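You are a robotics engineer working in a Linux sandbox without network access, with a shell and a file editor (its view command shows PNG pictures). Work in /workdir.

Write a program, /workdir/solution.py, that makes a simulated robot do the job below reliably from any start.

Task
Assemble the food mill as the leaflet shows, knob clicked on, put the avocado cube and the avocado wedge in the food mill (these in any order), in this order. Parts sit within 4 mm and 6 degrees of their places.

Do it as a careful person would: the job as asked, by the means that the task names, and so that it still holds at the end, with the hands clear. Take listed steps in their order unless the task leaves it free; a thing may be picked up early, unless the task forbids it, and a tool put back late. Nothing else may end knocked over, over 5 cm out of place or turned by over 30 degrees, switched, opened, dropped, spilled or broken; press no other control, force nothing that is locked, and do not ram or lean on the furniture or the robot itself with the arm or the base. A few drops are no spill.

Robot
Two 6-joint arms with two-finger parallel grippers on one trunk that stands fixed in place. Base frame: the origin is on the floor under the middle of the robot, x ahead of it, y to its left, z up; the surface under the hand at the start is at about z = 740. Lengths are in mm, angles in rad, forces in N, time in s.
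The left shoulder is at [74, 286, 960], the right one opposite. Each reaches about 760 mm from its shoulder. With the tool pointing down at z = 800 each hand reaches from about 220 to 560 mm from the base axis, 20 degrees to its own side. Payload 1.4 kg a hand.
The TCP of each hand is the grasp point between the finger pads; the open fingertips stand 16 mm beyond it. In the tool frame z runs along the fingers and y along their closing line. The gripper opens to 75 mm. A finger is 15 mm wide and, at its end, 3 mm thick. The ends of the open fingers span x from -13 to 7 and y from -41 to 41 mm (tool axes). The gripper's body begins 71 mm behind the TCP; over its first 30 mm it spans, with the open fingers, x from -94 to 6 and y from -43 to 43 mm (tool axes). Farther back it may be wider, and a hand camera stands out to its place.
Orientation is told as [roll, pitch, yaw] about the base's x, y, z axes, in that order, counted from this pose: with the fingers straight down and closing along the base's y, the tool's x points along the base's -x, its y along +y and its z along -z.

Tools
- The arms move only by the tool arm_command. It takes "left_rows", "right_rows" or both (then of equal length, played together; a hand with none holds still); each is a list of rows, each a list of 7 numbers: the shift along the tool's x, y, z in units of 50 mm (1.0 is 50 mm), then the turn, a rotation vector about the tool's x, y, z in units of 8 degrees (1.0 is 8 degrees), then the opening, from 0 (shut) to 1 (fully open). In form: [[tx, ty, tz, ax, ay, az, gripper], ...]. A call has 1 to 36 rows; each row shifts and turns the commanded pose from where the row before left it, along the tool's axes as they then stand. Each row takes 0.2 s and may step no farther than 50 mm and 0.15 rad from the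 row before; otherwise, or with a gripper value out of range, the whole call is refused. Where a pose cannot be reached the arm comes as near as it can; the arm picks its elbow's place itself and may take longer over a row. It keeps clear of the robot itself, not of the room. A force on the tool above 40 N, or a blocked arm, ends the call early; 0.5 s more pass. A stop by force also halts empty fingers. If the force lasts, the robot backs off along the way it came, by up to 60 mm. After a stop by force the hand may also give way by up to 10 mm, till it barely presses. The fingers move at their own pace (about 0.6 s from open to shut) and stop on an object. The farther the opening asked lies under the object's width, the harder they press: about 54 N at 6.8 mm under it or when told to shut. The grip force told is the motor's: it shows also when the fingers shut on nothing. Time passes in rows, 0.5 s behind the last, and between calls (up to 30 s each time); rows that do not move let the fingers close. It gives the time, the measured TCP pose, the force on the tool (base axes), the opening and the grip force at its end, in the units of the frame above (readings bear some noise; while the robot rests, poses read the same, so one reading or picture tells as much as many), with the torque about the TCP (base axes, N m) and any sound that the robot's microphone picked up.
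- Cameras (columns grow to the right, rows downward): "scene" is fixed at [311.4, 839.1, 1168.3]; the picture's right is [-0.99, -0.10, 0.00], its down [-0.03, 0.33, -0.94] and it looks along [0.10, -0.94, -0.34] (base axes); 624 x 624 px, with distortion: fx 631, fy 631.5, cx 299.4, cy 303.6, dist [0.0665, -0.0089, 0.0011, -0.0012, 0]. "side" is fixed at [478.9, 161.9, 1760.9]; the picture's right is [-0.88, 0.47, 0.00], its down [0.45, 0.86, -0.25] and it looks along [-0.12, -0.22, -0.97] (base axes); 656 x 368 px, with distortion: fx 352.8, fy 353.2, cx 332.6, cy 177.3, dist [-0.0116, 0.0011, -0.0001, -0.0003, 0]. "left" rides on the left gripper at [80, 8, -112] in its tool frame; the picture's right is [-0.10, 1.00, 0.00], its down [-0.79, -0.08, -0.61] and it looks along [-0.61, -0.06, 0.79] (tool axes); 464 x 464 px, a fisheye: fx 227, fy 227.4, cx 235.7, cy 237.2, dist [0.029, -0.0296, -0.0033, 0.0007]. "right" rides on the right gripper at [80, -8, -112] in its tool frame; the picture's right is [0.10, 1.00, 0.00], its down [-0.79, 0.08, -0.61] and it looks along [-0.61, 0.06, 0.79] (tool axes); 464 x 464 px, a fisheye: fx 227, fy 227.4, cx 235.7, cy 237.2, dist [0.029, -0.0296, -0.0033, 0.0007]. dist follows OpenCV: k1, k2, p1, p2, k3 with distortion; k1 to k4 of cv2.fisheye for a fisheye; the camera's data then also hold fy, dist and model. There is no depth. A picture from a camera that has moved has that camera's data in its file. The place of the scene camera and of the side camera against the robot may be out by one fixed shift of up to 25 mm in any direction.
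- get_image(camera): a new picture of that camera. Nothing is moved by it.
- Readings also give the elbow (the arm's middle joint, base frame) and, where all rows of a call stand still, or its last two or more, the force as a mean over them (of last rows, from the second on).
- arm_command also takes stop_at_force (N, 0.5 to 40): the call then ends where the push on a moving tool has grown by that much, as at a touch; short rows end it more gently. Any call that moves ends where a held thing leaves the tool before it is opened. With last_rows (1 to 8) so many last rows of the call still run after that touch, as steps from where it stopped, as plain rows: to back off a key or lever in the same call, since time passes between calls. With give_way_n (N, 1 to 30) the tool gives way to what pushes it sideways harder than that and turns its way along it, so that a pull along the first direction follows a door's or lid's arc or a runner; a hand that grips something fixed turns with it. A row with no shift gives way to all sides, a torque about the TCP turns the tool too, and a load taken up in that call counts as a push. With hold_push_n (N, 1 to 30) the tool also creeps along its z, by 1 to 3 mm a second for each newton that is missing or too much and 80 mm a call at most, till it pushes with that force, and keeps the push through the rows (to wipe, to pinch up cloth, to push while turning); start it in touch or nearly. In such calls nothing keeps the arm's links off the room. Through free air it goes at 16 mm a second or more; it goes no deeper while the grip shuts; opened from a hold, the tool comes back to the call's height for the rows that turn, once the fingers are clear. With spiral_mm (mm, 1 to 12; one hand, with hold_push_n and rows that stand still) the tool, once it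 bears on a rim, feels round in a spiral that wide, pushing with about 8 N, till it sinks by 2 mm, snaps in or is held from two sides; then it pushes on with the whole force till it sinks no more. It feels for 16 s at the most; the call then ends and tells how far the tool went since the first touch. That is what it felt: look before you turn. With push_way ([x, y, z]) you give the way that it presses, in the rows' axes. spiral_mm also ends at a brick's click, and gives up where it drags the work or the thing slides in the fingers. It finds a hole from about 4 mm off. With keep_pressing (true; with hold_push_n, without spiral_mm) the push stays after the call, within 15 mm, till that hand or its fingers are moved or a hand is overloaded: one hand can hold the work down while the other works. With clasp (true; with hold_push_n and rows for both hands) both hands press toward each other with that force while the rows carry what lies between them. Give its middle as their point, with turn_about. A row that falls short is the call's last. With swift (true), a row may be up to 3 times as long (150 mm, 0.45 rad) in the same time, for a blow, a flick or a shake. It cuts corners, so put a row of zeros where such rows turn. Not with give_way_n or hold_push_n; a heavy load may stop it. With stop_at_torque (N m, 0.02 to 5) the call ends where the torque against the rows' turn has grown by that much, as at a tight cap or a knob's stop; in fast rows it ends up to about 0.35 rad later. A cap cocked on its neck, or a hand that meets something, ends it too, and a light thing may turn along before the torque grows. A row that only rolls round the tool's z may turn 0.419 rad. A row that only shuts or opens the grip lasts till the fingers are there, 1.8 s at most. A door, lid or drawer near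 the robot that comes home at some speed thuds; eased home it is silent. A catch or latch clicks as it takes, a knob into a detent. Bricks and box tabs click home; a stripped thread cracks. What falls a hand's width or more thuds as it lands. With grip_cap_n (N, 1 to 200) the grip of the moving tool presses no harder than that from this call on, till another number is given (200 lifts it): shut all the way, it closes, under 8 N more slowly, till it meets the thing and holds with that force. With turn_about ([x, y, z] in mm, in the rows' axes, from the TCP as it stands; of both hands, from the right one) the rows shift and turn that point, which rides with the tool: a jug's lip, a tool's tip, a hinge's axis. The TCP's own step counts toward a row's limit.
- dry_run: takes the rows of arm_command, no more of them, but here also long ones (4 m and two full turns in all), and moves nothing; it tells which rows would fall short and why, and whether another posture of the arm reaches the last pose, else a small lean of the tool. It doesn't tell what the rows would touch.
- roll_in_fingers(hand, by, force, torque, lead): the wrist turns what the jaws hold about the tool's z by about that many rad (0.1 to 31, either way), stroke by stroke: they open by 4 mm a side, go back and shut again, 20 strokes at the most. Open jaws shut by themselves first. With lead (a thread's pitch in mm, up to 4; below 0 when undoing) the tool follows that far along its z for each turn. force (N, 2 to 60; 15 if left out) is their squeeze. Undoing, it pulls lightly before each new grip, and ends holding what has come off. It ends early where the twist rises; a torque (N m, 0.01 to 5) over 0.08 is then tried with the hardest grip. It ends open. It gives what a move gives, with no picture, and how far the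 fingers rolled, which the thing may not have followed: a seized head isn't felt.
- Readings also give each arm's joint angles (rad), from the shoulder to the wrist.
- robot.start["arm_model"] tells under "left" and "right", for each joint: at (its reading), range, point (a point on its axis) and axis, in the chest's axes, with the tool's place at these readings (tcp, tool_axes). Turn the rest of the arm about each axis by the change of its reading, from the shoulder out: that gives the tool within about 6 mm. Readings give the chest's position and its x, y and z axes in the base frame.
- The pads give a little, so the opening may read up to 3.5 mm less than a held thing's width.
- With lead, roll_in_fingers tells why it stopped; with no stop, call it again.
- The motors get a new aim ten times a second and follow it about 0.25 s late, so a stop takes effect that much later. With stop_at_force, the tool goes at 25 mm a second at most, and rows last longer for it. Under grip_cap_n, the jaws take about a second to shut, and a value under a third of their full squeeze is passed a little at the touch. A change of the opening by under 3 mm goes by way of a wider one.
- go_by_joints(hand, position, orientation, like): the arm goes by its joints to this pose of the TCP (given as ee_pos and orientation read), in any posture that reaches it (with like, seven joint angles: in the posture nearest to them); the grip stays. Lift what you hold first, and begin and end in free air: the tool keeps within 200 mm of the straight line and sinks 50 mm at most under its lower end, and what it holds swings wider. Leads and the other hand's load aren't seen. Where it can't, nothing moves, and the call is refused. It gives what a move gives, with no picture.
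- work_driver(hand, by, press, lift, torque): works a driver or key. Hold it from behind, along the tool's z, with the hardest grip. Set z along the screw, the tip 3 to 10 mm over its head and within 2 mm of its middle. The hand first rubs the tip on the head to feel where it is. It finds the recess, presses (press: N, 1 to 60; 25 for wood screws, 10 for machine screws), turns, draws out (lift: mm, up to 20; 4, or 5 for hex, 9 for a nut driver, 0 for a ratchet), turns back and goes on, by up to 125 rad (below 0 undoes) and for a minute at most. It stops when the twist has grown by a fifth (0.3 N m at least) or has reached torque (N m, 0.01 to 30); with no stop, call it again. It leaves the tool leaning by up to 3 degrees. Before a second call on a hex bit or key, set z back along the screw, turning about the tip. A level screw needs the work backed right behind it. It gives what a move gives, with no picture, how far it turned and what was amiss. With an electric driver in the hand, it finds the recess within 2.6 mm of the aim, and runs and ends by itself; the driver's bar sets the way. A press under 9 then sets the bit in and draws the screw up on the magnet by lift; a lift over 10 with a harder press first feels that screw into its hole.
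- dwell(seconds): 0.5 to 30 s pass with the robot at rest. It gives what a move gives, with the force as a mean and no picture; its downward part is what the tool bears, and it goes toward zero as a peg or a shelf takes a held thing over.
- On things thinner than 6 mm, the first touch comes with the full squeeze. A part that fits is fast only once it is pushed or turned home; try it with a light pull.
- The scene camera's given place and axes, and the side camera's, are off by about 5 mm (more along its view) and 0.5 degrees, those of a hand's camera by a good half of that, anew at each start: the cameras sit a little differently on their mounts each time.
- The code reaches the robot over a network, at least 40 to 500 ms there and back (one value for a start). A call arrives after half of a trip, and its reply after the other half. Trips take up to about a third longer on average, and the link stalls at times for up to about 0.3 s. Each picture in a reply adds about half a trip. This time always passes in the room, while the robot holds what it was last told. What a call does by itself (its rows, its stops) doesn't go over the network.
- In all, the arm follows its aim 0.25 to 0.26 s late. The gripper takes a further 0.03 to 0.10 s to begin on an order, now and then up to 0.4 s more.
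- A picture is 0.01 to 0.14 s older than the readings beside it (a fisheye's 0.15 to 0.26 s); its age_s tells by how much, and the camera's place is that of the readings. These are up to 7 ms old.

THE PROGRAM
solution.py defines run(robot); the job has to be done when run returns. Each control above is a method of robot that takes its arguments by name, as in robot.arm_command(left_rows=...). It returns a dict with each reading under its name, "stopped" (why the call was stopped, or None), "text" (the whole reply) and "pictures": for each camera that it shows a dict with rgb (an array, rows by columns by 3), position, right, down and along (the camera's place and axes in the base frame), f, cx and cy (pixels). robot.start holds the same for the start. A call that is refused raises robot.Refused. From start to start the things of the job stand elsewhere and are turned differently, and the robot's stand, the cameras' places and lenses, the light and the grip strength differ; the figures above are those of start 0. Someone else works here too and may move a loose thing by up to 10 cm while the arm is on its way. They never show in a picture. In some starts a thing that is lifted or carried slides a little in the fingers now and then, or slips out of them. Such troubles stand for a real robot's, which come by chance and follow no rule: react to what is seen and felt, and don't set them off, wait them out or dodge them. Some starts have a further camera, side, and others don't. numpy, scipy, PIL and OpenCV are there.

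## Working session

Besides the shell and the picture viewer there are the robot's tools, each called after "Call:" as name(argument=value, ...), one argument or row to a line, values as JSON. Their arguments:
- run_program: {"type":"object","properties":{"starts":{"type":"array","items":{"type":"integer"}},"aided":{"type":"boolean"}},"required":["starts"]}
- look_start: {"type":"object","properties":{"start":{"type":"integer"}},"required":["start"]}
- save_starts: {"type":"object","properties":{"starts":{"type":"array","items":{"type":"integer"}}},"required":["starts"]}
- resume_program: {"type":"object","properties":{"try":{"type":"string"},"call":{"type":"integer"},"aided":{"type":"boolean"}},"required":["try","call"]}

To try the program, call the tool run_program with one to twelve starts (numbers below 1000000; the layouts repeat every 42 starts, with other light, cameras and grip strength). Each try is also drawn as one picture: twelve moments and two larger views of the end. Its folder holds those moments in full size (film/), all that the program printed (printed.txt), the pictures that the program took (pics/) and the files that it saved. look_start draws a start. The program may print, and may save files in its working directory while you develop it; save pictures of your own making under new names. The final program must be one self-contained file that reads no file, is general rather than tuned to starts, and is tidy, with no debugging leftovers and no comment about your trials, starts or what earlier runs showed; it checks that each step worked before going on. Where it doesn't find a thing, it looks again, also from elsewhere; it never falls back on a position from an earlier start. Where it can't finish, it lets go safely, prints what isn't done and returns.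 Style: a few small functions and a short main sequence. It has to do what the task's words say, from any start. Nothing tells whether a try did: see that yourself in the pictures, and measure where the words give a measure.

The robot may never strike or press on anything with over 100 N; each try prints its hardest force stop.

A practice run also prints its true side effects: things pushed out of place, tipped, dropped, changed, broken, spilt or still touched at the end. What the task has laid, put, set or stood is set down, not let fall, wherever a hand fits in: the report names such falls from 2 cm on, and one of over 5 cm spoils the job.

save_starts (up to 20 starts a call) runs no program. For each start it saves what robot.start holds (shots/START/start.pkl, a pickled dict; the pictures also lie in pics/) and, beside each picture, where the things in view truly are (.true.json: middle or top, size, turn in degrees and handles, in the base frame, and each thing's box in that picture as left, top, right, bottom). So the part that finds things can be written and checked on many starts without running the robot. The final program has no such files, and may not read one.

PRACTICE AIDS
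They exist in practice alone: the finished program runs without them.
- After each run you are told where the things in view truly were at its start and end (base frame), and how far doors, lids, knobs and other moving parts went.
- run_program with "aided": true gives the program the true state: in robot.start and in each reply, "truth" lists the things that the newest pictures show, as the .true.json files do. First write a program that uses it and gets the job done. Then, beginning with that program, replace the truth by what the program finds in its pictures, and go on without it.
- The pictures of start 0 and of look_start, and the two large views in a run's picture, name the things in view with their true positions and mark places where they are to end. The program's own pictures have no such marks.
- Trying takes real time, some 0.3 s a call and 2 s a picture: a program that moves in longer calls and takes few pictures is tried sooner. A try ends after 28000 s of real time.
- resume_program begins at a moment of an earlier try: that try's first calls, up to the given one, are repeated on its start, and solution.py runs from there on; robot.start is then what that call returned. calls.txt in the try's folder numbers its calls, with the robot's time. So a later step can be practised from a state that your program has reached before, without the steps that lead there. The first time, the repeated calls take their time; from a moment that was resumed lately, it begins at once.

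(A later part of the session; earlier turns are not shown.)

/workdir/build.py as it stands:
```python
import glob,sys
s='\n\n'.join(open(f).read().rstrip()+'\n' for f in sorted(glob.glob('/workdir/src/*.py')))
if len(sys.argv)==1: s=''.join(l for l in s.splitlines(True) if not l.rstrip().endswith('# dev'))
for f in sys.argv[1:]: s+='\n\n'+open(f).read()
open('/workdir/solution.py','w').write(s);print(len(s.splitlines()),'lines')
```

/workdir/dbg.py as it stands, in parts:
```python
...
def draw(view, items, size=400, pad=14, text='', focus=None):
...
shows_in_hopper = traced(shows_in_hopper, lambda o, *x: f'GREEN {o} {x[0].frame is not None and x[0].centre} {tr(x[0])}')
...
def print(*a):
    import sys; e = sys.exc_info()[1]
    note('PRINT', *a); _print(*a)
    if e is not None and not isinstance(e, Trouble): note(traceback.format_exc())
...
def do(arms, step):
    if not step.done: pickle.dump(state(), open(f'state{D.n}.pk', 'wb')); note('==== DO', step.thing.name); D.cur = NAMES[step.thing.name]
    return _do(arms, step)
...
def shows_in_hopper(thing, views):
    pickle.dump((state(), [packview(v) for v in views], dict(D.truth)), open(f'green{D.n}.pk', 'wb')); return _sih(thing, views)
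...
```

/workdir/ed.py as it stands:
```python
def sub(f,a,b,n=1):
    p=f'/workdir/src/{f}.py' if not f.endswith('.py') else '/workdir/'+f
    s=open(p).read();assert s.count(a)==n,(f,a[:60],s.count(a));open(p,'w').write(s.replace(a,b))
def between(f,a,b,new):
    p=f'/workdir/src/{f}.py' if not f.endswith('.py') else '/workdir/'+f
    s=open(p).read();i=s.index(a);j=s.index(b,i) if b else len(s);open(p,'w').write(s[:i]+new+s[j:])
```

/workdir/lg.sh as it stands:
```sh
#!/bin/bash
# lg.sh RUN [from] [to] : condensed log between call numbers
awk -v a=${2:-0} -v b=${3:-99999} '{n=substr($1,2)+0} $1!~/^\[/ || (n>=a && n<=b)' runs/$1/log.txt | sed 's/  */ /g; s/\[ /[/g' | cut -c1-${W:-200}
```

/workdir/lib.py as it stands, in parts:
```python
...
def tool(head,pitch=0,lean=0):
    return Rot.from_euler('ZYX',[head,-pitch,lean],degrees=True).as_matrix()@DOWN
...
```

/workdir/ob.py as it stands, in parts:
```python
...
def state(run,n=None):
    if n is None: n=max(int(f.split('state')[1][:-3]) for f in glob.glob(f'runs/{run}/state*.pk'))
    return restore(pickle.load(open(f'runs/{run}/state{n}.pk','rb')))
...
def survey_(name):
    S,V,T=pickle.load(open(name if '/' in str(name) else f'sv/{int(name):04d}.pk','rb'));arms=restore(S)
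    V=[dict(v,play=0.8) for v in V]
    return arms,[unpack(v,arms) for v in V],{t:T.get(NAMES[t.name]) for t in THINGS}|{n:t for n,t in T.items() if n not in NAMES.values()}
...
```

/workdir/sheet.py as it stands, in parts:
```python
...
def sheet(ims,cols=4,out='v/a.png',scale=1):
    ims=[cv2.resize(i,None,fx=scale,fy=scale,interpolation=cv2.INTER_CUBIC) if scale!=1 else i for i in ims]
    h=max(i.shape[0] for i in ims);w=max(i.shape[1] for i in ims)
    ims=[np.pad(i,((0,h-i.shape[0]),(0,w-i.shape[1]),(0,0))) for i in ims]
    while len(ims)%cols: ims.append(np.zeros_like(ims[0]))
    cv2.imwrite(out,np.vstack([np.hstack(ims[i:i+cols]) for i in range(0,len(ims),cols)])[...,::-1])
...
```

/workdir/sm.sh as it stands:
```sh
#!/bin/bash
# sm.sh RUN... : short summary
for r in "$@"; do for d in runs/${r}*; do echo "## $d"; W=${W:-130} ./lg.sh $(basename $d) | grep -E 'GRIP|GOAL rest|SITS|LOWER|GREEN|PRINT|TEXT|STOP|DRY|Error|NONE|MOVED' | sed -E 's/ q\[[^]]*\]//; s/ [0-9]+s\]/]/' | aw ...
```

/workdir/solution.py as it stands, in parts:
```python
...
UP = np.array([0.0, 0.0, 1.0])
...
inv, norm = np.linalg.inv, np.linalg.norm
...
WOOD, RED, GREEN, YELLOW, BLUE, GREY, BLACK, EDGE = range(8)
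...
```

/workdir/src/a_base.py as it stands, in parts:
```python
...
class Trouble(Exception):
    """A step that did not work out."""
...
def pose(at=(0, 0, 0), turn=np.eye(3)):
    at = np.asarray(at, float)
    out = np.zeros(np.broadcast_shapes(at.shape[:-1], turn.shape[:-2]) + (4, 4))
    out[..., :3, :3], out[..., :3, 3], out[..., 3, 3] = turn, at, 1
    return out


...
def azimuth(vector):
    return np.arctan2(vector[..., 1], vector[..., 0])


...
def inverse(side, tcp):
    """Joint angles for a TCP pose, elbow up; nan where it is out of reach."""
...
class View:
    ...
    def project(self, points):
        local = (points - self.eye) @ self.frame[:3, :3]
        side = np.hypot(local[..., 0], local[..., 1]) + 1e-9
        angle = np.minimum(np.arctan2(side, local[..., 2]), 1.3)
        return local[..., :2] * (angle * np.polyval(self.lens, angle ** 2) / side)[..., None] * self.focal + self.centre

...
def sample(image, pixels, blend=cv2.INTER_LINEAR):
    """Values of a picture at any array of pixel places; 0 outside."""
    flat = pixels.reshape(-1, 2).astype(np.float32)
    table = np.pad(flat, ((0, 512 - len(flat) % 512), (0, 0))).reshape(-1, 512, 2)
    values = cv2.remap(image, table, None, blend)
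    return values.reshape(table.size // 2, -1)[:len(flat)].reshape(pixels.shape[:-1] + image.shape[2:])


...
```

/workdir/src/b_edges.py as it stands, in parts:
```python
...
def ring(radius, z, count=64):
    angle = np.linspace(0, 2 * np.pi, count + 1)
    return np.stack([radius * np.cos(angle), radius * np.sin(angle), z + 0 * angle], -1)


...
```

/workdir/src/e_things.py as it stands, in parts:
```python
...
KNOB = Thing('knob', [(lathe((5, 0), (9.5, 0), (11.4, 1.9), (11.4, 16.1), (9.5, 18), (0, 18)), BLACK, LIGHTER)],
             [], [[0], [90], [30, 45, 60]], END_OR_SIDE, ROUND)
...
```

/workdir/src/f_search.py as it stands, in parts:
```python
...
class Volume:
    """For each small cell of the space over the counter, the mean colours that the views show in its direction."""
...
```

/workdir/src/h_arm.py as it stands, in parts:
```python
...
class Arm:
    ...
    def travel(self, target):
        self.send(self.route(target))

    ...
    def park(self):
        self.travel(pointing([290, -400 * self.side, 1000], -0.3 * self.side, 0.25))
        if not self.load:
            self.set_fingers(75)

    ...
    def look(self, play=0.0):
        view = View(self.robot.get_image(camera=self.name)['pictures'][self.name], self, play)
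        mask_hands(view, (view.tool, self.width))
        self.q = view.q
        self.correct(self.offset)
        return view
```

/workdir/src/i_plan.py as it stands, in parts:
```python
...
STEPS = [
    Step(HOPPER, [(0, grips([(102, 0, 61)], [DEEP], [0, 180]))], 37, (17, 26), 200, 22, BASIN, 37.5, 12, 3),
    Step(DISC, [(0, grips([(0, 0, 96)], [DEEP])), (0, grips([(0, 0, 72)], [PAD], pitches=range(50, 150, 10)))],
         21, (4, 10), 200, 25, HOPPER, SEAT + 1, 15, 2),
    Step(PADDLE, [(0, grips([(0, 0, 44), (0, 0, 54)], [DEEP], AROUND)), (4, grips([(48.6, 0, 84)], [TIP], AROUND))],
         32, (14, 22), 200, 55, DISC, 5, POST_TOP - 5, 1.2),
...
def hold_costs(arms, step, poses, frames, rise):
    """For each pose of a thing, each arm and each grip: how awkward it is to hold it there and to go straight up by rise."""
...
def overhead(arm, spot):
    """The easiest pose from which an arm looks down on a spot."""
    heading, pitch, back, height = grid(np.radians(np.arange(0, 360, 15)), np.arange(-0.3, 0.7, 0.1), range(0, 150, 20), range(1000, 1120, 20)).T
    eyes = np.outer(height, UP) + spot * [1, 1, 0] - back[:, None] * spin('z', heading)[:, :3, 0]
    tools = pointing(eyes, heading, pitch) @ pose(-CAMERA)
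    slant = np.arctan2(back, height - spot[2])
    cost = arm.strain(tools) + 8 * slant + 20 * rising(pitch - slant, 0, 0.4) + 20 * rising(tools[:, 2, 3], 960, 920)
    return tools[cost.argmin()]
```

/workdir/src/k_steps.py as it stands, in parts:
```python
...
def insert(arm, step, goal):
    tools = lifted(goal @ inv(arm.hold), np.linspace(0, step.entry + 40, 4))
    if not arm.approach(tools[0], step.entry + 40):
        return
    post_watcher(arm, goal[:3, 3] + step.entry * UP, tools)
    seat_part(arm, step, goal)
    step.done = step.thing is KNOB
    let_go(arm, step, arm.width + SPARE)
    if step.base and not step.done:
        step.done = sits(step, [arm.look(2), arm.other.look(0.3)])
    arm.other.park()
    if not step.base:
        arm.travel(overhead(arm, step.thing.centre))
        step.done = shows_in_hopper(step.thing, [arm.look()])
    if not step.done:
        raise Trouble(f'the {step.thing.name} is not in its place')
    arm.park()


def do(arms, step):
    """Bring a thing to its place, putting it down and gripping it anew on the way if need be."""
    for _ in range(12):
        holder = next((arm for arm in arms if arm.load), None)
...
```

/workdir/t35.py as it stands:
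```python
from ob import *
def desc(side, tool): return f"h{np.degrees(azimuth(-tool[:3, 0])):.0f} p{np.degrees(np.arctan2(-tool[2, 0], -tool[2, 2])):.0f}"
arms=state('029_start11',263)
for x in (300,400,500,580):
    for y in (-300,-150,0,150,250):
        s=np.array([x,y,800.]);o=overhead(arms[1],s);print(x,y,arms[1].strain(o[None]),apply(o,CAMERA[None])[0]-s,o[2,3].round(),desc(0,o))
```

```bash
cd /workdir && cat > x5.py <<'E'
from ed import *
sub('i_plan','range(0, 150, 20), range(1000','range(0, 210, 20), range(1000')
between('k_steps','''    arm.other.park()
    if not step.base:''','def do(','''    arm.other.park()
    arm.park()
    if not step.base:
        nearer = arm if arm.side * goal[1, 3] < 0 else arm.other
        nearer.travel(overhead(nearer, step.thing.centre))
        step.done = shows_in_hopper(step.thing, [nearer.look()])
        nearer.park()
    if not step.done:
        raise Trouble(f'the {step.thing.name} is not in its place')


''')
E
python3 x5.py; sed -i 's/(-300,-150,0,150,250)/(-200,-100,0)/; s/(300,400,500,580)/(260,500,550,580)/' t35.py; export OMP_NUM_THREADS=1 OPENBLAS_NUM_THREADS=1; python3 t35.py; python3 build.py dbg.py
```

```text
260 -200 [0.78] [  0.   0. 280.] 968.0 h105 p0
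260 -100 [0.89] [  0.   0. 280.] 961.0 h135 p-6
260 0 [1.24] [  0.   0. 300.] 969.0 h-60 p-17
500 -200 [2.02] [  0.   0. 300.] 969.0 h135 p-17
500 -100 [2.49] [  0.   0. 300.] 969.0 h150 p-17
500 0 [0.31] [-121.24  -70.    240.  ] 980.0 h30 p29
550 -200 [3.03] [  0.   0. 300.] 969.0 h135 p-17
550 -100 [0.24] [-135.23  -36.23  240.  ] 980.0 h15 p29
550 0 [0.16] [-173.21 -100.    280.  ] 1033.0 h30 p34
580 -200 [0.23] [-135.23  -36.23  240.  ] 980.0 h15 p29
580 -100 [0.04] [-173.87  -46.59  260.  ] 1013.0 h15 p34
580 0 [0.14] [-173.21 -100.    240.  ] 993.0 h30 p34
1743 lines
```

Call:
run_program(
  starts=[1,2,4,7,28,38],
  aided=true,
)

```text
start 1: the program ran to its end; ended at 766 s after 377 calls; force stops 0; side effects: none; picture: runs/030_start1/film.png
truly, at the start (base frame, mm): yellow pudding basin middle [353.0, -87.0, 776.0], turned 166.0 degrees; mill hopper middle [358.0, 172.0, 774.0], turned 154.0 degrees; sieve disc middle [545.0, -276.0, 793.0], turned 84.0 degrees; crank paddle middle [318.0, -388.0, 767.0], turned 33.0 degrees; coil spring middle [547.0, -140.0, 750.0], turned 15.0 degrees; lock knob middle [378.0, -408.0, 749.0], turned -177.0 degrees; avocado cube middle [263.0, -239.0, 756.0], turned -109.0 degrees; food mill top [393.0, 155.0, 765.0], turned 64.0 degrees; avocado wedge middle [250.0, -296.0, 756.0], turned -97.0 degrees; blue tasting dish middle [257.0, -267.0, 744.0], turned -103.0 degrees; oak peg board middle [400.0, -272.0, 757.0], turned -90.0 degrees; condensed milk tin middle [297.0, -475.0, 773.0], turned -90.0 degrees; sprinkles jar middle [382.0, -475.0, 777.0], turned -90.0 degrees; chocolate tub middle [507.0, -397.0, 767.0], turned -90.0 degrees; vanilla bottle middle [460.0, -483.0, 781.0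], turned -90.0 degrees; wafer box middle [540.0, -483.0, 780.0], turned -90.0 degrees
truly, at the end (base frame, mm): yellow pudding basin middle [353.0, -87.0, 776.0], turned 166.0 degrees; mill hopper middle [329.0, -58.0, 810.0], turned 131.0 degrees; sieve disc middle [355.0, -86.0, 833.0], turned 70.0 degrees; crank paddle middle [350.0, -80.0, 834.0], turned 131.0 degrees; coil spring middle [355.0, -86.0, 865.0], turned -15.0 degrees; lock knob middle [355.0, -86.0, 885.0], turned -118.0 degrees; avocado cube middle [387.0, -71.0, 814.0], turned -57.0 degrees; food mill top [353.0, -87.0, 802.0], turned 41.0 degrees; avocado wedge middle [349.0, -107.0, 802.0], turned -96.0 degrees; condensed milk tin middle [297.0, -475.0, 773.0], turned -90.0 degrees; sprinkles jar middle [382.0, -475.0, 777.0], turned -90.0 degrees; blue tasting dish middle [257.0, -267.0, 744.0], turned -103.0 degrees; vanilla bottle middle [460.0, -483.0, 781.0], turned -90.0 degrees; oak peg board middle [400.0, -272.0, 757.0], turned -90.0 degrees; can lid middle [430.0, 520.0, 752.0], turned -90.0 degrees; chocolate tub middle [507.0, -397.0, 767.0], turned -90.0 degrees
truly, parts that move: brown carton left bottom flap turns from 90 (shut) to 0 (open) degrees: 0 at the start, 0 to 0 on the way, 0 at the end
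The mill is assembled and both pieces of avocado are in it.

start 2: the program ran to its end; ended at 740 s after 401 calls; force stops 0; side effects: none; picture: runs/030_start2/film.png
truly, at the start (base frame, mm): yellow pudding basin middle [491.0, 20.0, 776.0], turned -92.0 degrees; mill hopper middle [432.0, 249.0, 774.0], turned 108.0 degrees; sieve disc middle [580.0, -140.0, 793.0], turned -90.0 degrees; crank paddle middle [461.0, -186.0, 800.0], turned 5.0 degrees; coil spring middle [267.0, -219.0, 754.0], turned 11.0 degrees; lock knob middle [257.0, -138.0, 749.0], turned 74.0 degrees; avocado cube middle [325.0, -273.0, 756.0], turned 120.0 degrees; food mill top [444.0, 213.0, 765.0], turned 18.0 degrees; avocado wedge middle [291.0, -226.0, 756.0], turned 132.0 degrees; blue tasting dish middle [308.0, -250.0, 744.0], turned 126.0 degrees; oak peg board middle [453.0, -214.0, 757.0], turned -85.0 degrees; condensed milk tin middle [347.0, -375.0, 773.0], turned -90.0 degrees; sprinkles jar middle [432.0, -375.0, 777.0], turned -90.0 degrees; chocolate tub middle [557.0, -297.0, 767.0], turned -90.0 degrees; vanilla bottle middle [510.0, -383.0, 781.0], turned -90.0 degrees; wafer box middle [590.0, -383.0, 780.0], turned -90.0 degrees
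truly, at the end (base frame, mm): yellow pudding basin middle [491.0, 21.0, 776.0], turned -93.0 degrees; mill hopper middle [459.0, 39.0, 810.0], turned 150.0 degrees; sieve disc middle [492.0, 19.0, 833.0], turned -66.0 degrees; crank paddle middle [497.0, 25.0, 834.0], turned 51.0 degrees; coil spring middle [492.0, 18.0, 865.0], turned 49.0 degrees; lock knob middle [492.0, 19.0, 885.0], turned 113.0 degrees; avocado cube middle [491.0, 41.0, 795.0], turned 110.0 degrees; food mill top [492.0, 20.0, 802.0], turned 60.0 degrees; avocado wedge middle [463.0, 19.0, 802.0], turned -158.0 degrees; condensed milk tin middle [347.0, -375.0, 773.0], turned -90.0 degrees; sprinkles jar middle [432.0, -375.0, 777.0], turned -90.0 degrees; brown carton left bottom flap middle [360.0, -515.0, 748.0], turned to 0.0 degrees (shut 90.0, open 0.0); blue tasting dish middle [308.0, -250.0, 744.0], turned 126.0 degrees; brown carton front bottom flap middle [356.0, -540.0, 742.0], turned to 0.0 degrees (shut 90.0, open 0.0); vanilla bottle middle [510.0, -383.0, 781.0], turned -90.0 degrees; brown carton left wall middle [450.0, -515.0, 748.0], turned to 2.0 degrees (shut 90.0, open 0.0)
truly, parts that move: brown carton left bottom flap turns from 90 (shut) to 0 (open) degrees: 0 at the start, 0 to 0 on the way, 0 at the end; brown carton front bottom flap turns from 90 (shut) to 0 (open) degrees: 0 at the start, 0 to 0 on the way, 0 at the end; brown carton left wall turns from 90 (shut) to 0 (open) degrees: 2 at the start, 2 to 2 on the way, 2 at the end; brown carton left top flap turns from 90 (shut) to 0 (open) degrees: 0 at the start, 0 to 0 on the way, 0 at the end
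The mill is assembled and both pieces of avocado are in it.

start 4: the program ran to its end; ended at 830 s after 431 calls; force stops 0; side effects: none; picture: runs/030_start4/film.png
truly, at the start (base frame, mm): yellow pudding basin middle [556.0, 130.0, 776.0], turned -179.0 degrees; mill hopper middle [496.0, 347.0, 774.0], turned 97.0 degrees; sieve disc middle [583.0, -14.0, 793.0], turned -82.0 degrees; crank paddle middle [343.0, -10.0, 767.0], turned 33.0 degrees; coil spring middle [492.0, -166.0, 750.0], turned -147.0 degrees; lock knob middle [470.0, 14.0, 761.0], turned 36.0 degrees; avocado cube middle [361.0, 131.0, 756.0], turned -172.0 degrees; food mill top [500.0, 310.0, 765.0], turned 7.0 degrees; avocado wedge middle [305.0, 117.0, 756.0], turned -160.0 degrees; blue tasting dish middle [333.0, 124.0, 744.0], turned -166.0 degrees; condensed milk tin middle [347.0, -275.0, 773.0], turned -90.0 degrees; oak peg board middle [461.0, -58.0, 757.0], turned -95.0 degrees; sprinkles jar middle [432.0, -275.0, 777.0], turned -90.0 degrees; vanilla bottle middle [510.0, -283.0, 781.0], turned -90.0 degrees; chocolate tub middle [557.0, -197.0, 767.0], turned -90.0 degrees; brown carton left bottom flap middle [360.0, -415.0, 748.0], turned to 0.0 degrees (shut 90.0, open 0.0)
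truly, at the end (base frame, mm): yellow pudding basin middle [556.0, 130.0, 776.0], turned -179.0 degrees; mill hopper middle [531.0, 158.0, 810.0], turned 133.0 degrees; sieve disc middle [558.0, 129.0, 833.0], turned -69.0 degrees; crank paddle middle [563.0, 136.0, 834.0], turned 58.0 degrees; coil spring middle [559.0, 129.0, 865.0], turned -119.0 degrees; lock knob middle [558.0, 129.0, 885.0], turned 55.0 degrees; avocado cube middle [560.0, 161.0, 798.0], turned 144.0 degrees; food mill top [557.0, 130.0, 802.0], turned 43.0 degrees; avocado wedge middle [535.0, 124.0, 803.0], turned -177.0 degrees; condensed milk tin middle [347.0, -275.0, 773.0], turned -90.0 degrees; brown carton left bottom flap middle [360.0, -415.0, 748.0], turned to 0.0 degrees (shut 90.0, open 0.0); brown carton front bottom flap middle [356.0, -440.0, 742.0], turned to 0.0 degrees (shut 90.0, open 0.0); sprinkles jar middle [432.0, -275.0, 777.0], turned -90.0 degrees; brown carton left wall middle [450.0, -415.0, 748.0], turned to 2.0 degrees (shut 90.0, open 0.0); brown carton middle [450.0, -440.0, 742.0], turned -90.0 degrees; brown carton back bottom flap middle [356.0, -590.0, 751.0], turned to 0.0 degrees (shut 90.0, open 0.0)
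truly, parts that move: brown carton left bottom flap turns from 90 (shut) to 0 (open) degrees: 0 at the start, 0 to 0 on the way, 0 at the end; brown carton front bottom flap turns from 90 (shut) to 0 (open) degrees: 0 at the start, 0 to 0 on the way, 0 at the end; brown carton left wall turns from 90 (shut) to 0 (open) degrees: 2 at the start, 2 to 2 on the way, 2 at the end; brown carton back bottom flap turns from 90 (shut) to 0 (open) degrees: 0 at the start, 0 to 0 on the way, 0 at the end; brown carton left top flap turns from 90 (shut) to 0 (open) degrees: 0 at the start, 0 to 0 on the way, 0 at the end; brown carton front top flap turns from 90 (shut) to 0 (open) degrees: 0 at the start, 0 to 0 on the way, 0 at the end
Trouble: no grip brings the hopper to its place.
The mill is assembled and both pieces of avocado are in it.

start 7: the program ran to its end; ended at 916 s after 380 calls; force stops 0; side effects: none; picture: runs/030_start7/film.png
truly, at the start (base frame, mm): yellow pudding basin middle [528.0, 102.0, 776.0], turned -73.0 degrees; mill hopper middle [555.0, 346.0, 774.0], turned 78.0 degrees; sieve disc middle [638.0, -69.0, 793.0], turned -77.0 degrees; crank paddle middle [510.0, -94.0, 800.0], turned 0.0 degrees; coil spring middle [557.0, -259.0, 750.0], turned -33.0 degrees; lock knob middle [659.0, 97.0, 749.0], turned -96.0 degrees; avocado cube middle [334.0, -165.0, 756.0], turned 35.0 degrees; food mill top [547.0, 308.0, 765.0], turned -12.0 degrees; avocado wedge middle [377.0, -126.0, 756.0], turned 47.0 degrees; blue tasting dish middle [355.0, -146.0, 744.0], turned 41.0 degrees; condensed milk tin middle [397.0, -325.0, 773.0], turned -90.0 degrees; oak peg board middle [500.0, -122.0, 757.0], turned -90.0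 degrees; sprinkles jar middle [482.0, -325.0, 777.0], turned -90.0 degrees; vanilla bottle middle [560.0, -333.0, 781.0], turned -90.0 degrees; chocolate tub middle [607.0, -247.0, 767.0], turned -90.0 degrees; brown carton left bottom flap middle [410.0, -465.0, 748.0], turned to 0.0 degrees (shut 90.0, open 0.0)
truly, at the end (base frame, mm): yellow pudding basin middle [528.0, 102.0, 776.0], turned -73.0 degrees; mill hopper middle [556.0, 126.0, 810.0], turned 42.0 degrees; sieve disc middle [528.0, 100.0, 833.0], turned -63.0 degrees; crank paddle middle [537.0, 100.0, 834.0], turned -1.0 degrees; coil spring middle [528.0, 101.0, 865.0], turned 19.0 degrees; lock knob middle [659.0, 97.0, 749.0], turned -96.0 degrees; avocado cube middle [334.0, -165.0, 756.0], turned 35.0 degrees; food mill top [528.0, 101.0, 802.0], turned -48.0 degrees; avocado wedge middle [377.0, -126.0, 756.0], turned 47.0 degrees; condensed milk tin middle [397.0, -325.0, 773.0], turned -90.0 degrees; brown carton left bottom flap middle [410.0, -465.0, 748.0], turned to 0.0 degrees (shut 90.0, open 0.0); brown carton front bottom flap middle [406.0, -490.0, 742.0], turned to 0.0 degrees (shut 90.0, open 0.0); sprinkles jar middle [482.0, -325.0, 777.0], turned -90.0 degrees; brown carton left wall middle [500.0, -465.0, 748.0], turned to 2.0 degrees (shut 90.0, open 0.0); brown carton middle [500.0, -490.0, 742.0], turned -90.0 degrees; vanilla bottle middle [560.0, -333.0, 781.0], turned -90.0 degrees
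truly, parts that move: brown carton left bottom flap turns from 90 (shut) to 0 (open) degrees: 0 at the start, 0 to 0 on the way, 0 at the end; brown carton front bottom flap turns from 90 (shut) to 0 (open) degrees: 0 at the start, 0 to 0 on the way, 0 at the end; brown carton left wall turns from 90 (shut) to 0 (open) degrees: 2 at the start, 2 to 2 on the way, 2 at the end; brown carton left top flap turns from 90 (shut) to 0 (open) degrees: 0 at the start, 0 to 0 on the way, 0 at the end; brown carton back bottom flap turns from 90 (shut) to 0 (open) degrees: 0 at the start, 0 to 0 on the way, 0 at the end
Trouble: the knob is not in sight.
Trouble: the knob is not in sight.
Trouble: the knob is not in sight.
Trouble: no grip brings the knob to its place.
Not done: knob, avocado wedge, avocado cube

start 28: the program ran to its end; ended at 961 s after 433 calls; force stops 0; side effects: none; picture: runs/030_start28/film.png
truly, at the start (base frame, mm): yellow pudding basin middle [577.0, -11.0, 776.0], turned -96.0 degrees; mill hopper middle [470.0, 181.0, 774.0], turned -2.0 degrees; sieve disc middle [407.0, 9.0, 793.0], turned 153.0 degrees; crank paddle middle [432.0, -326.0, 767.0], turned -163.0 degrees; coil spring middle [569.0, -270.0, 750.0], turned 126.0 degrees; lock knob middle [609.0, -256.0, 749.0], turned 11.0 degrees; avocado cube middle [370.0, -218.0, 756.0], turned -117.0 degrees; food mill top [432.0, 182.0, 765.0], turned -92.0 degrees; avocado wedge middle [349.0, -272.0, 756.0], turned -105.0 degrees; blue tasting dish middle [359.0, -245.0, 744.0], turned -111.0 degrees; condensed milk tin middle [397.0, -425.0, 773.0], turned -90.0 degrees; oak peg board middle [500.0, -222.0, 757.0], turned -90.0 degrees; sprinkles jar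 middle [482.0, -425.0, 777.0], turned -90.0 degrees; vanilla bottle middle [560.0, -433.0, 781.0], turned -90.0 degrees; chocolate tub middle [607.0, -347.0, 767.0], turned -90.0 degrees; brown carton left bottom flap middle [410.0, -565.0, 748.0], turned to 0.0 degrees (shut 90.0, open 0.0)
truly, at the end (base frame, mm): yellow pudding basin middle [577.0, -11.0, 776.0], turned -96.0 degrees; mill hopper middle [559.0, -43.0, 810.0], turned -120.0 degrees; sieve disc middle [579.0, -10.0, 833.0], turned 115.0 degrees; crank paddle middle [587.0, -12.0, 834.0], turned -10.0 degrees; coil spring middle [579.0, -9.0, 865.0], turned 152.0 degrees; lock knob middle [649.0, -312.0, 749.0], turned 11.0 degrees; avocado cube middle [370.0, -218.0, 756.0], turned -117.0 degrees; food mill top [578.0, -10.0, 802.0], turned 150.0 degrees; avocado wedge middle [349.0, -272.0, 756.0], turned -105.0 degrees; condensed milk tin middle [397.0, -425.0, 773.0], turned -90.0 degrees; sprinkles jar middle [482.0, -425.0, 777.0], turned -90.0 degrees; blue tasting dish middle [359.0, -245.0, 744.0], turned -111.0 degrees; brown carton left bottom flap middle [410.0, -565.0, 748.0], turned to 0.0 degrees (shut 90.0, open 0.0); brown carton front bottom flap middle [406.0, -590.0, 742.0], turned to 0.0 degrees (shut 90.0, open 0.0); vanilla bottle middle [560.0, -433.0, 781.0], turned -90.0 degrees; brown carton left wall middle [500.0, -565.0, 748.0], turned to 2.0 degrees (shut 90.0, open 0.0)
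truly, parts that move: brown carton left bottom flap turns from 90 (shut) to 0 (open) degrees: 0 at the start, 0 to 0 on the way, 0 at the end; brown carton front bottom flap turns from 90 (shut) to 0 (open) degrees: 0 at the start, 0 to 0 on the way, 0 at the end; brown carton left wall turns from 90 (shut) to 0 (open) degrees: 2 at the start, 2 to 2 on the way, 2 at the end
Trouble: the hopper is not where it was.
Trouble: the hopper is not where it was.
Trouble: the hopper is not where it was.
Trouble: the knob is not where it was.
Not done: knob, avocado wedge, avocado cube

start 38: the program ran to its end; ended at 858 s after 425 calls; force stops 0; side effects: none; picture: runs/030_start38/film.png
truly, at the start (base frame, mm): yellow pudding basin middle [520.0, -89.0, 776.0], turned -103.0 degrees; mill hopper middle [453.0, 147.0, 774.0], turned -136.0 degrees; sieve disc middle [634.0, -275.0, 793.0], turned -78.0 degrees; crank paddle middle [341.0, -181.0, 767.0], turned -78.0 degrees; coil spring middle [674.0, -174.0, 750.0], turned 16.0 degrees; lock knob middle [407.0, -229.0, 749.0], turned -89.0 degrees; avocado cube middle [382.0, -338.0, 756.0], turned -136.0 degrees; food mill top [480.0, 174.0, 765.0], turned 134.0 degrees; avocado wedge middle [345.0, -382.0, 756.0], turned -124.0 degrees; blue tasting dish middle [364.0, -360.0, 744.0], turned -130.0 degrees; condensed milk tin middle [397.0, -475.0, 773.0], turned -90.0 degrees; oak peg board middle [500.0, -272.0, 757.0], turned -90.0 degrees; sprinkles jar middle [482.0, -475.0, 777.0], turned -90.0 degrees; vanilla bottle middle [560.0, -483.0, 781.0], turned -90.0 degrees; chocolate tub middle [607.0, -397.0, 767.0], turned -90.0 degrees; brown carton left bottom flap middle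 [410.0, -615.0, 748.0], turned to 0.0 degrees (shut 90.0, open 0.0)
truly, at the end (base frame, mm): yellow pudding basin middle [521.0, -90.0, 776.0], turned -104.0 degrees; mill hopper middle [493.0, -65.0, 810.0], turned 140.0 degrees; sieve disc middle [521.0, -90.0, 833.0], turned -59.0 degrees; crank paddle middle [527.0, -95.0, 834.0], turned -39.0 degrees; coil spring middle [522.0, -88.0, 865.0], turned 27.0 degrees; lock knob middle [521.0, -90.0, 885.0], turned -109.0 degrees; avocado cube middle [491.0, -106.0, 814.0], turned -163.0 degrees; food mill top [522.0, -90.0, 802.0], turned 50.0 degrees; avocado wedge middle [510.0, -63.0, 804.0], turned 140.0 degrees; condensed milk tin middle [397.0, -475.0, 773.0], turned -90.0 degrees; blue tasting dish middle [364.0, -360.0, 744.0], turned -130.0 degrees; sprinkles jar middle [482.0, -475.0, 777.0], turned -90.0 degrees; brown carton left bottom flap middle [410.0, -615.0, 748.0], turned to 0.0 degrees (shut 90.0, open 0.0); can lid middle [530.0, 520.0, 752.0], turned -90.0 degrees; oak peg board middle [500.0, -272.0, 757.0], turned -90.0 degrees; vanilla bottle middle [560.0, -483.0, 781.0], turned -90.0 degrees
truly, parts that move: brown carton left bottom flap turns from 90 (shut) to 0 (open) degrees: 0 at the start, 0 to 0 on the way, 0 at the end; brown carton front bottom flap turns from 90 (shut) to 0 (open) degrees: 0 at the start, 0 to 0 on the way, 0 at the end
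Trouble: the fingers missed the disc.
The mill is assembled and both pieces of avocado are in it.
```

```bash
cd /workdir && ./sm.sh 030 | cut -c1-330
```

```text
## runs/030_start1

[44] GRIP hopper left h-27 p20 0.2 [79] LOWER -0.3 [84] SITS True [0. 0. -1.5] 
[88] GRIP disc right h3 p20 0.1 [121] LOWER 0.4 [126] SITS True [0.3 -0.2 -1.1] 
[130] GRIP paddle right h-29 p9 8.8 [179] LOWER -1.4 [184] SITS True [1.2 0.8 -0.9] 
[188] GRIP spring right h20 p20 0.6 [222] LOWER 0.3 [227] SITS True [0.3 0.6 -1. ] 
[231] GRIP knob right h-59 p40 0.3 [271] TEXT heard: snap [273] LOWER 1.0 
[281] GRIP avocado wedge right h82 p0 1.6 [318] LOWER -3.2 [327] GREEN True [348.7 -107.5 799.9] T[349. -107. 802.] y-96 t10 
[329] GRIP avocado cube right h-20 p-10 1.6 [366] LOWER 1.9 [375] GREEN True [388.6 -74.3 799.9] T[387. -71. 814.] y-57 t11 
[377] PRINT The mill is assembled and both pieces of avocado are in it. 
## runs/030_start2

[44] GRIP hopper left h-72 p25 0.5 [79] LOWER 1.2 [84] SITS True [0. 0. -0.1] 
[88] GRIP disc right h16 p35 0.3 [130] LOWER 0.9 [135] SITS True [1.1 -0.5 -0.1] 
[139] GRIP paddle right h-5 p33 0.7 [178] LOWER 100.4 [202] LOWER -1.3 [207] SITS True [-1.3 0.1 -1.5] 
[211] GRIP spring right h-49 p30 7.7 [212] DRY right hand would fall short: row 20, 21, 22 (row 20: the arm would meet the robot's body; short by 5.0 mm and 0.0 r 
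[212] GRIP spring left h-59 p55 7.8 [255] LOWER -1.4 [260] SITS True [0.5 -0.6 -1.9] 
[264] GRIP knob left h-69 p30 0.2 [295] TEXT heard: snap [297] LOWER 0.4 
[305] GRIP avocado wedge right h-47 p-0 0.4 [342] LOWER -3.6 [351] GREEN True [474.2 14.3 801. ] T[464. 20. 802.] y-161 t8 
[353] GRIP avocado cube left h-61 p50 1.8 [390] LOWER -2.6 [391] MOVED avocado cube [17. -8. -21.] [399] GREEN True [500.8 36.4 801. ] T[491. 41. 795.] y110 t83 
[401] PRINT The mill is assembled and both pieces of avocado are in it. 
## runs/030_start28

[44] GRIP hopper left h-1 p20 6.3 [57] GOAL rest [481.6 139.3 740. ] h-100 p20 6.2 
[69] GRIP hopper right h80 p40 0.9 
[72] PRINT Trouble: the hopper is not where it was. 
[116] GRIP hopper right h80 p40 1.9 
[119] PRINT Trouble: the hopper is not where it was. 
[163] GRIP hopper right h80 p40 2.9 
[166] PRINT Trouble: the hopper is not where it was. 
[210] GRIP hopper right h79 p70 2.7 [245] LOWER -0.1 [250] SITS True [0. 0. -0.4] 
[254] GRIP disc right h68 p45 0.3 [287] LOWER 0.8 [292] SITS True [1.1 -0.1 0.2] 
[296] GRIP paddle right h-29 p22 9.0 [309] GOAL rest [408.6 70.5 747.1] h78 p20 8.9 
[321] GRIP paddle left h-95 p-5 3.8 [370] LOWER -0.0 [375] SITS True [0.4 -0.2 -1.5] 
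[379] GRIP spring right h2 p50 1.1 [384] MOVED lock knob [40. -56. 0.] [413] LOWER -1.5 [418] SITS True [-0.2 1.5 -2. ] 
[422] GRIP knob right h-11 p45 0.4 
[425] PRINT Trouble: the knob is not where it was. 
[425] PRINT Not done: knob, avocado wedge, avocado cube 
## runs/030_start38

[44] GRIP hopper left h45 p35 0.8 [75] MOVED yellow pudding basin [3. -3. 5.] [76] MOVED yellow pudding basin [-3. 3. -5.] [79] LOWER -2.1 [84] SITS True [0. 0. -1.4] 
[88] GRIP disc right h3 p40 0.3 [92] MOVED sieve disc [-15. 65. 0.] 
[101] PRINT Trouble: the fingers missed the disc. 
[145] GRIP disc right h8 p70 0.7 [178] LOWER 0.3 [183] SITS True [1.4 1.5 -0.7] 
[187] GRIP paddle left h-115 p16 4.4 [236] LOWER 1.4 [241] SITS True [2.8 -1.8 -0.6] 
[245] GRIP spring right h19 p45 0.9 [279] LOWER -0.8 [284] SITS True [0.6 0.3 -1.4] 
[288] GRIP knob right h50 p30 0.2 [318] TEXT heard: snap [321] LOWER 1.2 
[329] GRIP avocado wedge right h57 p-10 0.9 [366] LOWER -1.0 [375] GREEN True [514.1 -60.4 799.2] T[508. -71. 807.] y149 t16 
[377] GRIP avocado cube right h45 p10 1.8 [412] MOVED avocado wedge [1. 5. -2.] [414] LOWER -2.6 [423] GREEN True [496.5 -94. 799.1] T[491. -106. 814.] y-163 t11 
[425] PRINT The mill is assembled and both pieces of avocado are in it. 
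## runs/030_start4

[44] PRINT Trouble: no grip brings the hopper to its place. 
[88] GRIP hopper left h-85 p25 7.7 [123] LOWER -1.4 [128] SITS True [0. 0. -1.8] 
[132] GRIP disc left h-31 p45 0.5 [165] LOWER 0.8 [170] SITS True [1.1 0.2 0.5] 
[174] GRIP paddle right h-5 p6 4.1 [232] LOWER -1.3 [237] SITS True [0.6 -0.3 -2. ] 
[241] GRIP spring left h-48 p50 1.0 [275] LOWER -1.8 [280] SITS True [1.1 0.1 -2.8] 
[284] GRIP knob left h-38 p35 0.3 [326] LOWER 0.6 [327] TEXT heard: snap 
[335] GRIP avocado wedge left h18 p0 1.6 [372] LOWER -2.8 [381] GREEN True [549. 108.5 800. ] T[535. 125. 803.] y-177 t10 
[383] GRIP avocado cube left h6 p10 1.6 [420] LOWER -1.2 [421] MOVED avocado cube [17. 4. -20.] [429] GREEN True [574.4 141.9 800. ] T[560. 161. 798.] y144 t84 
[431] PRINT The mill is assembled and both pieces of avocado are in it. 
## runs/030_start7
[44] find knob 0.23 NONE T[659. 97. 749.] y-96 t0 
[44] PRINT Trouble: the knob is not in sight. [88] find knob 0.23 NONE T[659. 97. 749.] y-96 t0 
[88] PRINT Trouble: the knob is not in sight. [132] find knob 0.23 NONE T[659. 97. 749.] y-96 t0 
[132] PRINT Trouble: the knob is not in sight. 
[176] GRIP hopper left h76 p40 4.8 [211] LOWER -0.8 [216] SITS True [0. 0. -1.1] 
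[220] GRIP disc right h23 p50 0.5 [262] LOWER 0.8 [267] SITS True [-1. -0.9 0.8] 
[271] GRIP paddle left h-12 p44 0.8 [311] LOWER -0.5 [316] SITS True [1.6 1.4 -2.2] 
[320] GRIP spring right h-16 p50 2.3 [363] LOWER -1.9 [368] SITS True [0.9 0.6 -3.1] 
[372] PRINT Trouble: no grip brings the knob to its place. 
[372] PRINT Not done: knob, avocado wedge, avocado cube 
```

```bash
cd /workdir && cat t20.py; grep 'find ' runs/030_start7/log.txt | tail -22 | cut -c1-150; cat > t36.py <<'E'
from ob import *
arms,V,T=survey_('runs/030_start7/survey44.pk')
p=np.array(T[KNOB]['centre'])+[5,0,0]
ims=[]
for i,v in enumerate(V):
    c=v.project(p[None])[0]
    if sample(v.clear,c[None])[0] and norm(v.eye-p)<450: ims.append(draw(v,[(ring(11.4,9,16),pose(p-9*UP))],size=320,r=45,text=f'{i} {norm(v.eye-p):.0f}'))
sheet(ims,4)
E
python3 t36.py
```

```text
# locate on saved surveys; caches frames
from ob import *
from multiprocessing import Pool
def job(n):
    cv2.setNumThreads(1)
    arms,V,T=survey_(n);t0=time.time()
    for t in THINGS: t.frame=None
    CLUTTER.skin=np.zeros((1,3));vol=Volume(V);sh={}
    for t in THINGS: t.frame=find(t,vol,[0,4,12] if t.size<70 else [0],[]);sh[t]=find.share
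    hc=[1e5*hole_contrast(f,V) for f in (KNOB.frame,KNOB.frame@KNOB_FLIP)];orient_knob(V)
    CLUTTER.skin=clutter(vol,skins(THINGS));M=align_truth(T)
    pickle.dump(([t.frame for t in THINGS],CLUTTER.skin),open(f'sv/{n:04d}.loc','wb'))
    return f'{n:4d} '+' '.join(f"{t.name.split()[-1][:3]}{sh[t]:.2f}/{norm(t.centre-apply(M,np.array([T[t]['centre']],float))[0]):.0f}"+(f"t{tiltof(t.frame):.0f}({T[t]['tilt']})" if T[t]['tilt']>5 or tiltof(t.frame)>5 else '') for t in THINGS)+f' hole {hc[0]:.1f} {hc[1]:.1f} {time.time()-t0:.0f}s'
if __name__=='__main__':
    with Pool(2) as p:
        for l in p.imap(job,[int(a) for a in sys.argv[1:]] or SV): print(l,flush=True)
[88 237s]   find knob 0.23 NONE T[659.  97. 749.] y-96 t0
[88 237s]   find spring 0.50 [ 552.8 -271.1  746.6] t0 T[ 557. -259.  750.] y-33 t0
[132 370s]   find basin 0.74 [536.5  91.  774.1] t0 T[528. 102. 776.] y-73 t0
[132 370s]   find hopper 0.55 [571.  334.  774.2] t0 T[555. 346. 774.] y78 t0
[132 370s]   find dish 0.76 [ 354.4 -151.1  741.1] t0 T[ 355. -146.  744.] y41 t0
[132 370s]   find board 0.68 [ 499.1 -131.3  763.5] t0 T[ 500. -122.  757.] y-90 t0
[132 370s]   find disc 0.75 [639.3 -83.6 793. ] t0 T[638. -69. 793.] y-77 t0
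[132 370s]   find paddle 0.66 [ 510.8 -104.6  799. ] t1 T[510. -94. 800.] y0 t2
[132 370s]   find avocado wedge 0.75 [ 377.2 -132.5  753. ] t0 T[ 377. -126.  756.] y47 t0
[132 370s]   find avocado cube 0.69 [ 332.4 -168.1  754.7] t0 T[ 334. -165.  756.] y35 t0
[132 370s]   find knob 0.23 NONE T[659.  97. 749.] y-96 t0
[132 370s]   find spring 0.55 [ 552.6 -270.4  747.5] t0 T[ 557. -259.  750.] y-33 t0
[176 503s]   find basin 0.73 [536.5  91.  774.1] t0 T[528. 102. 776.] y-73 t0
[176 503s]   find hopper 0.55 [571.  334.  774.3] t0 T[555. 346. 774.] y78 t0
[176 503s]   find dish 0.78 [ 354.3 -151.2  742.1] t0 T[ 355. -146.  744.] y41 t0
[176 503s]   find board 0.70 [ 499.1 -131.1  763.8] t0 T[ 500. -122.  757.] y-90 t0
[176 503s]   find disc 0.74 [638.8 -83.7 793.5] t0 T[638. -69. 793.] y-77 t0
[176 503s]   find paddle 0.68 [ 510.8 -104.6  799. ] t1 T[510. -94. 800.] y0 t2
[176 503s]   find avocado wedge 0.84 [ 377.1 -132.3  753.5] t0 T[ 377. -126.  756.] y47 t0
[176 503s]   find avocado cube 0.78 [ 332.3 -169.1  754. ] t0 T[ 334. -165.  756.] y35 t0
[176 503s]   find knob 0.75 [666.6  82.1 747.6] t0 T[659.  97. 749.] y-96 t0
[176 503s]   find spring 0.51 [ 551.8 -269.9  748.4] t0 T[ 557. -259.  750.] y-33 t0
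```

View /workdir/v/a.png

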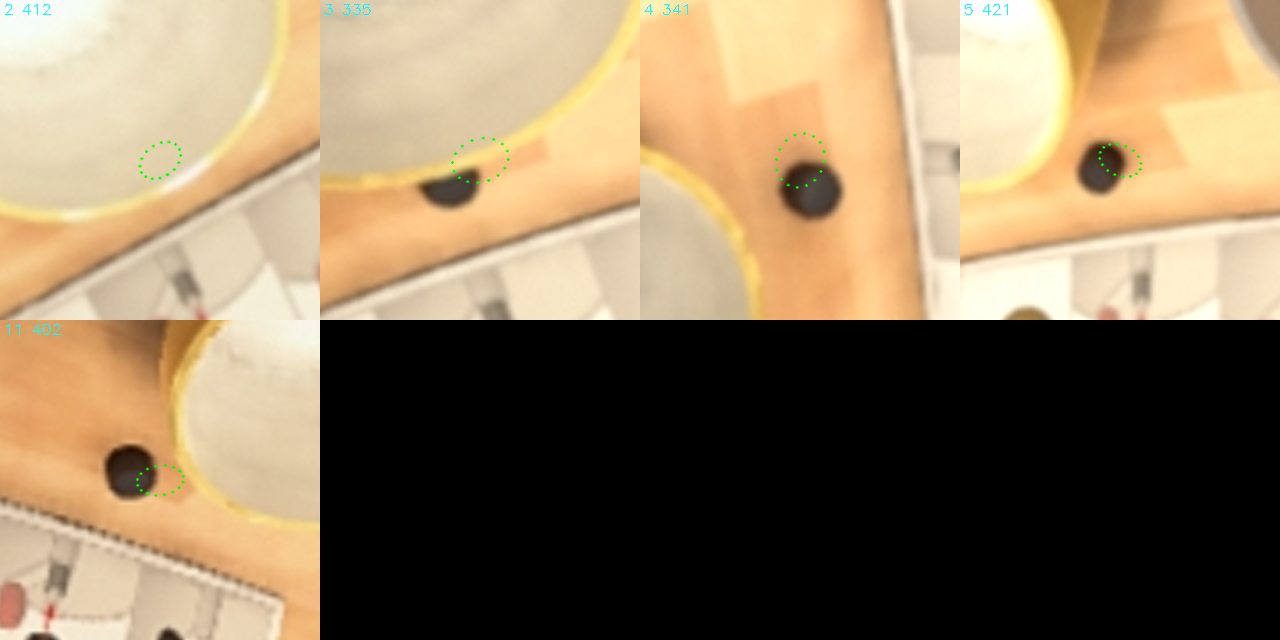

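View /workdir/runs/030_start7/film.png

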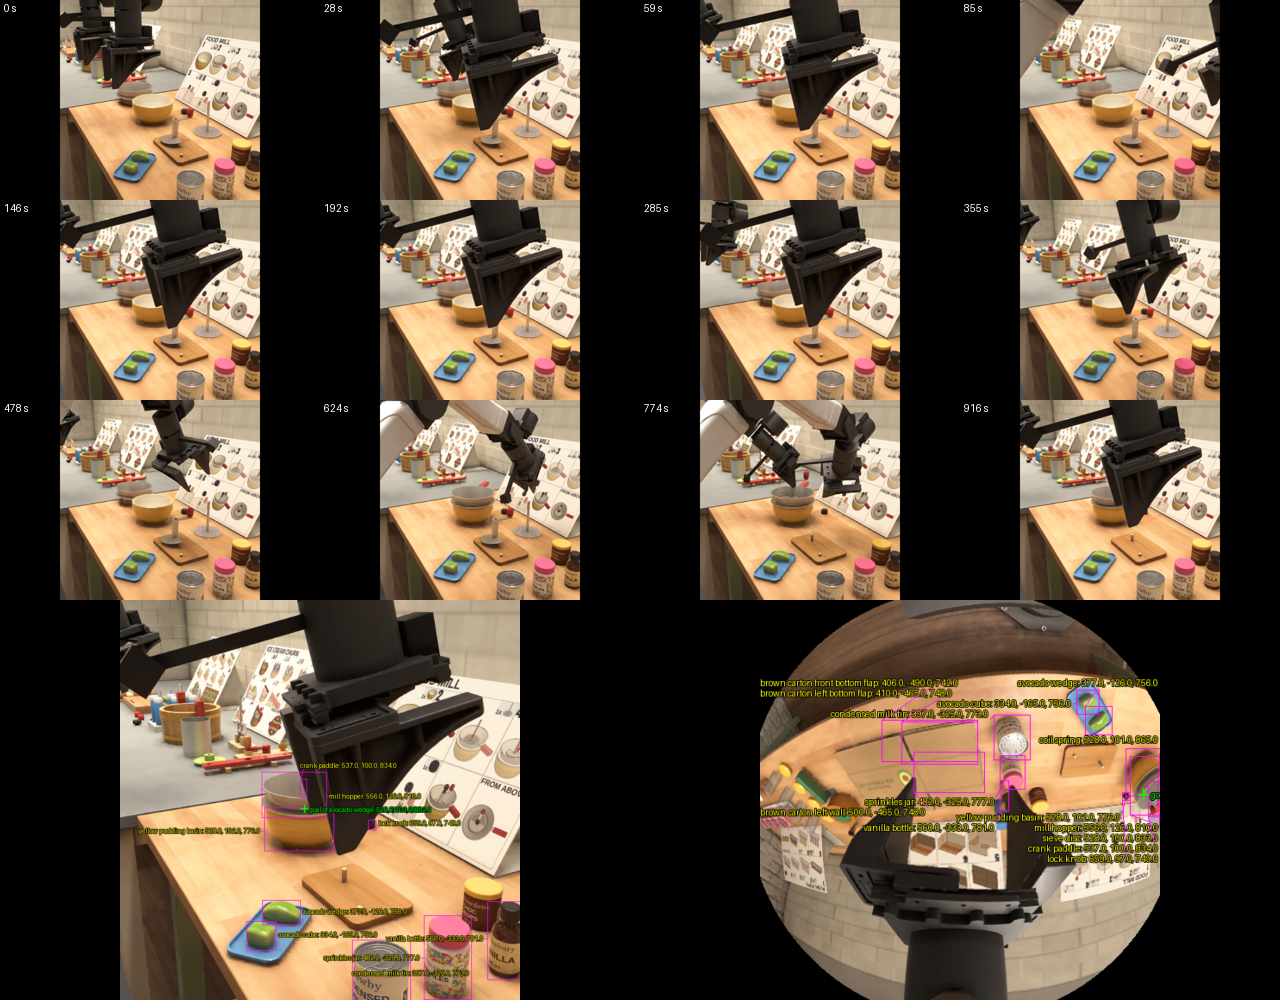

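```bash
cd /workdir && cat > t37.py <<'E'
from ob import *
def desc(side, tool): return f"h{np.degrees(azimuth(-tool[:3, 0])):.0f} p{np.degrees(np.arctan2(-tool[2, 0], -tool[2, 2])):.0f} q{inverse(side,tool)}"
arms,V,T=survey_('runs/030_start7/survey44.pk')
t=time.time();vol=Volume(V);print(time.time()-t)
i,j=((np.array([666.6,82.1])-vol.low[:2])/3).astype(int)
print(vol.counter[i-5:i+6,j].astype(int),vol.cells[i,j,1:7,BLACK],vol.cells[i-8,j,3,BLACK],vol.cells[i+8,j,3,BLACK])
im=np.dstack([vol.cells[:,:,1,WOOD].astype(np.float32)*255,vol.counter*120,vol.cells[:,:,3,BLACK].astype(np.float32)*255]).astype(np.uint8)[::-1,::-1]
cv2.imwrite('v/a.png',cv2.resize(im,None,fx=3,fy=3,interpolation=cv2.INTER_NEAREST)[...,::-1])
for n in (176,220,372):
    arms=state('030_start7',n);step=STEPS[4]
    frames=KNOB.frame@KNOB.twins;c=hold_costs(arms,step,step.poses,frames,60)
    for s in (0,1):
        k,g=np.unravel_index(c[:,s].argmin(),c[:,s].shape);print(n,s,c[k,s,g],np.isfinite(c[:,s]).sum(),desc(arms[s].side,frames[k]@step.poses[g]))
E
export OMP_NUM_THREADS=1 OPENBLAS_NUM_THREADS=1; python3 t37.py
```

```text
16.062774419784546
[1 1 1 1 1 1 1 1 1 1 1] [0.54 0.67 0.69 0.91 0.95 0.81] 0.4077 0.0
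176 0 5.719085189411097 2 h-10 p40 q[0.37 1.29 0.77 0.4  1.7  0.15]
176 1 inf 0 h0 p-40 q[0.47  nan  nan  nan 1.28 0.37]
220 0 inf 0 h0 p-40 q[0.28  nan  nan  nan 1.39 0.22]
220 1 inf 0 h0 p-40 q[0.47  nan  nan  nan 1.28 0.37]
372 0 inf 0 h0 p-40 q[0.28  nan  nan  nan 1.39 0.22]
372 1 inf 0 h0 p-40 q[0.47  nan  nan  nan 1.28 0.37]
```

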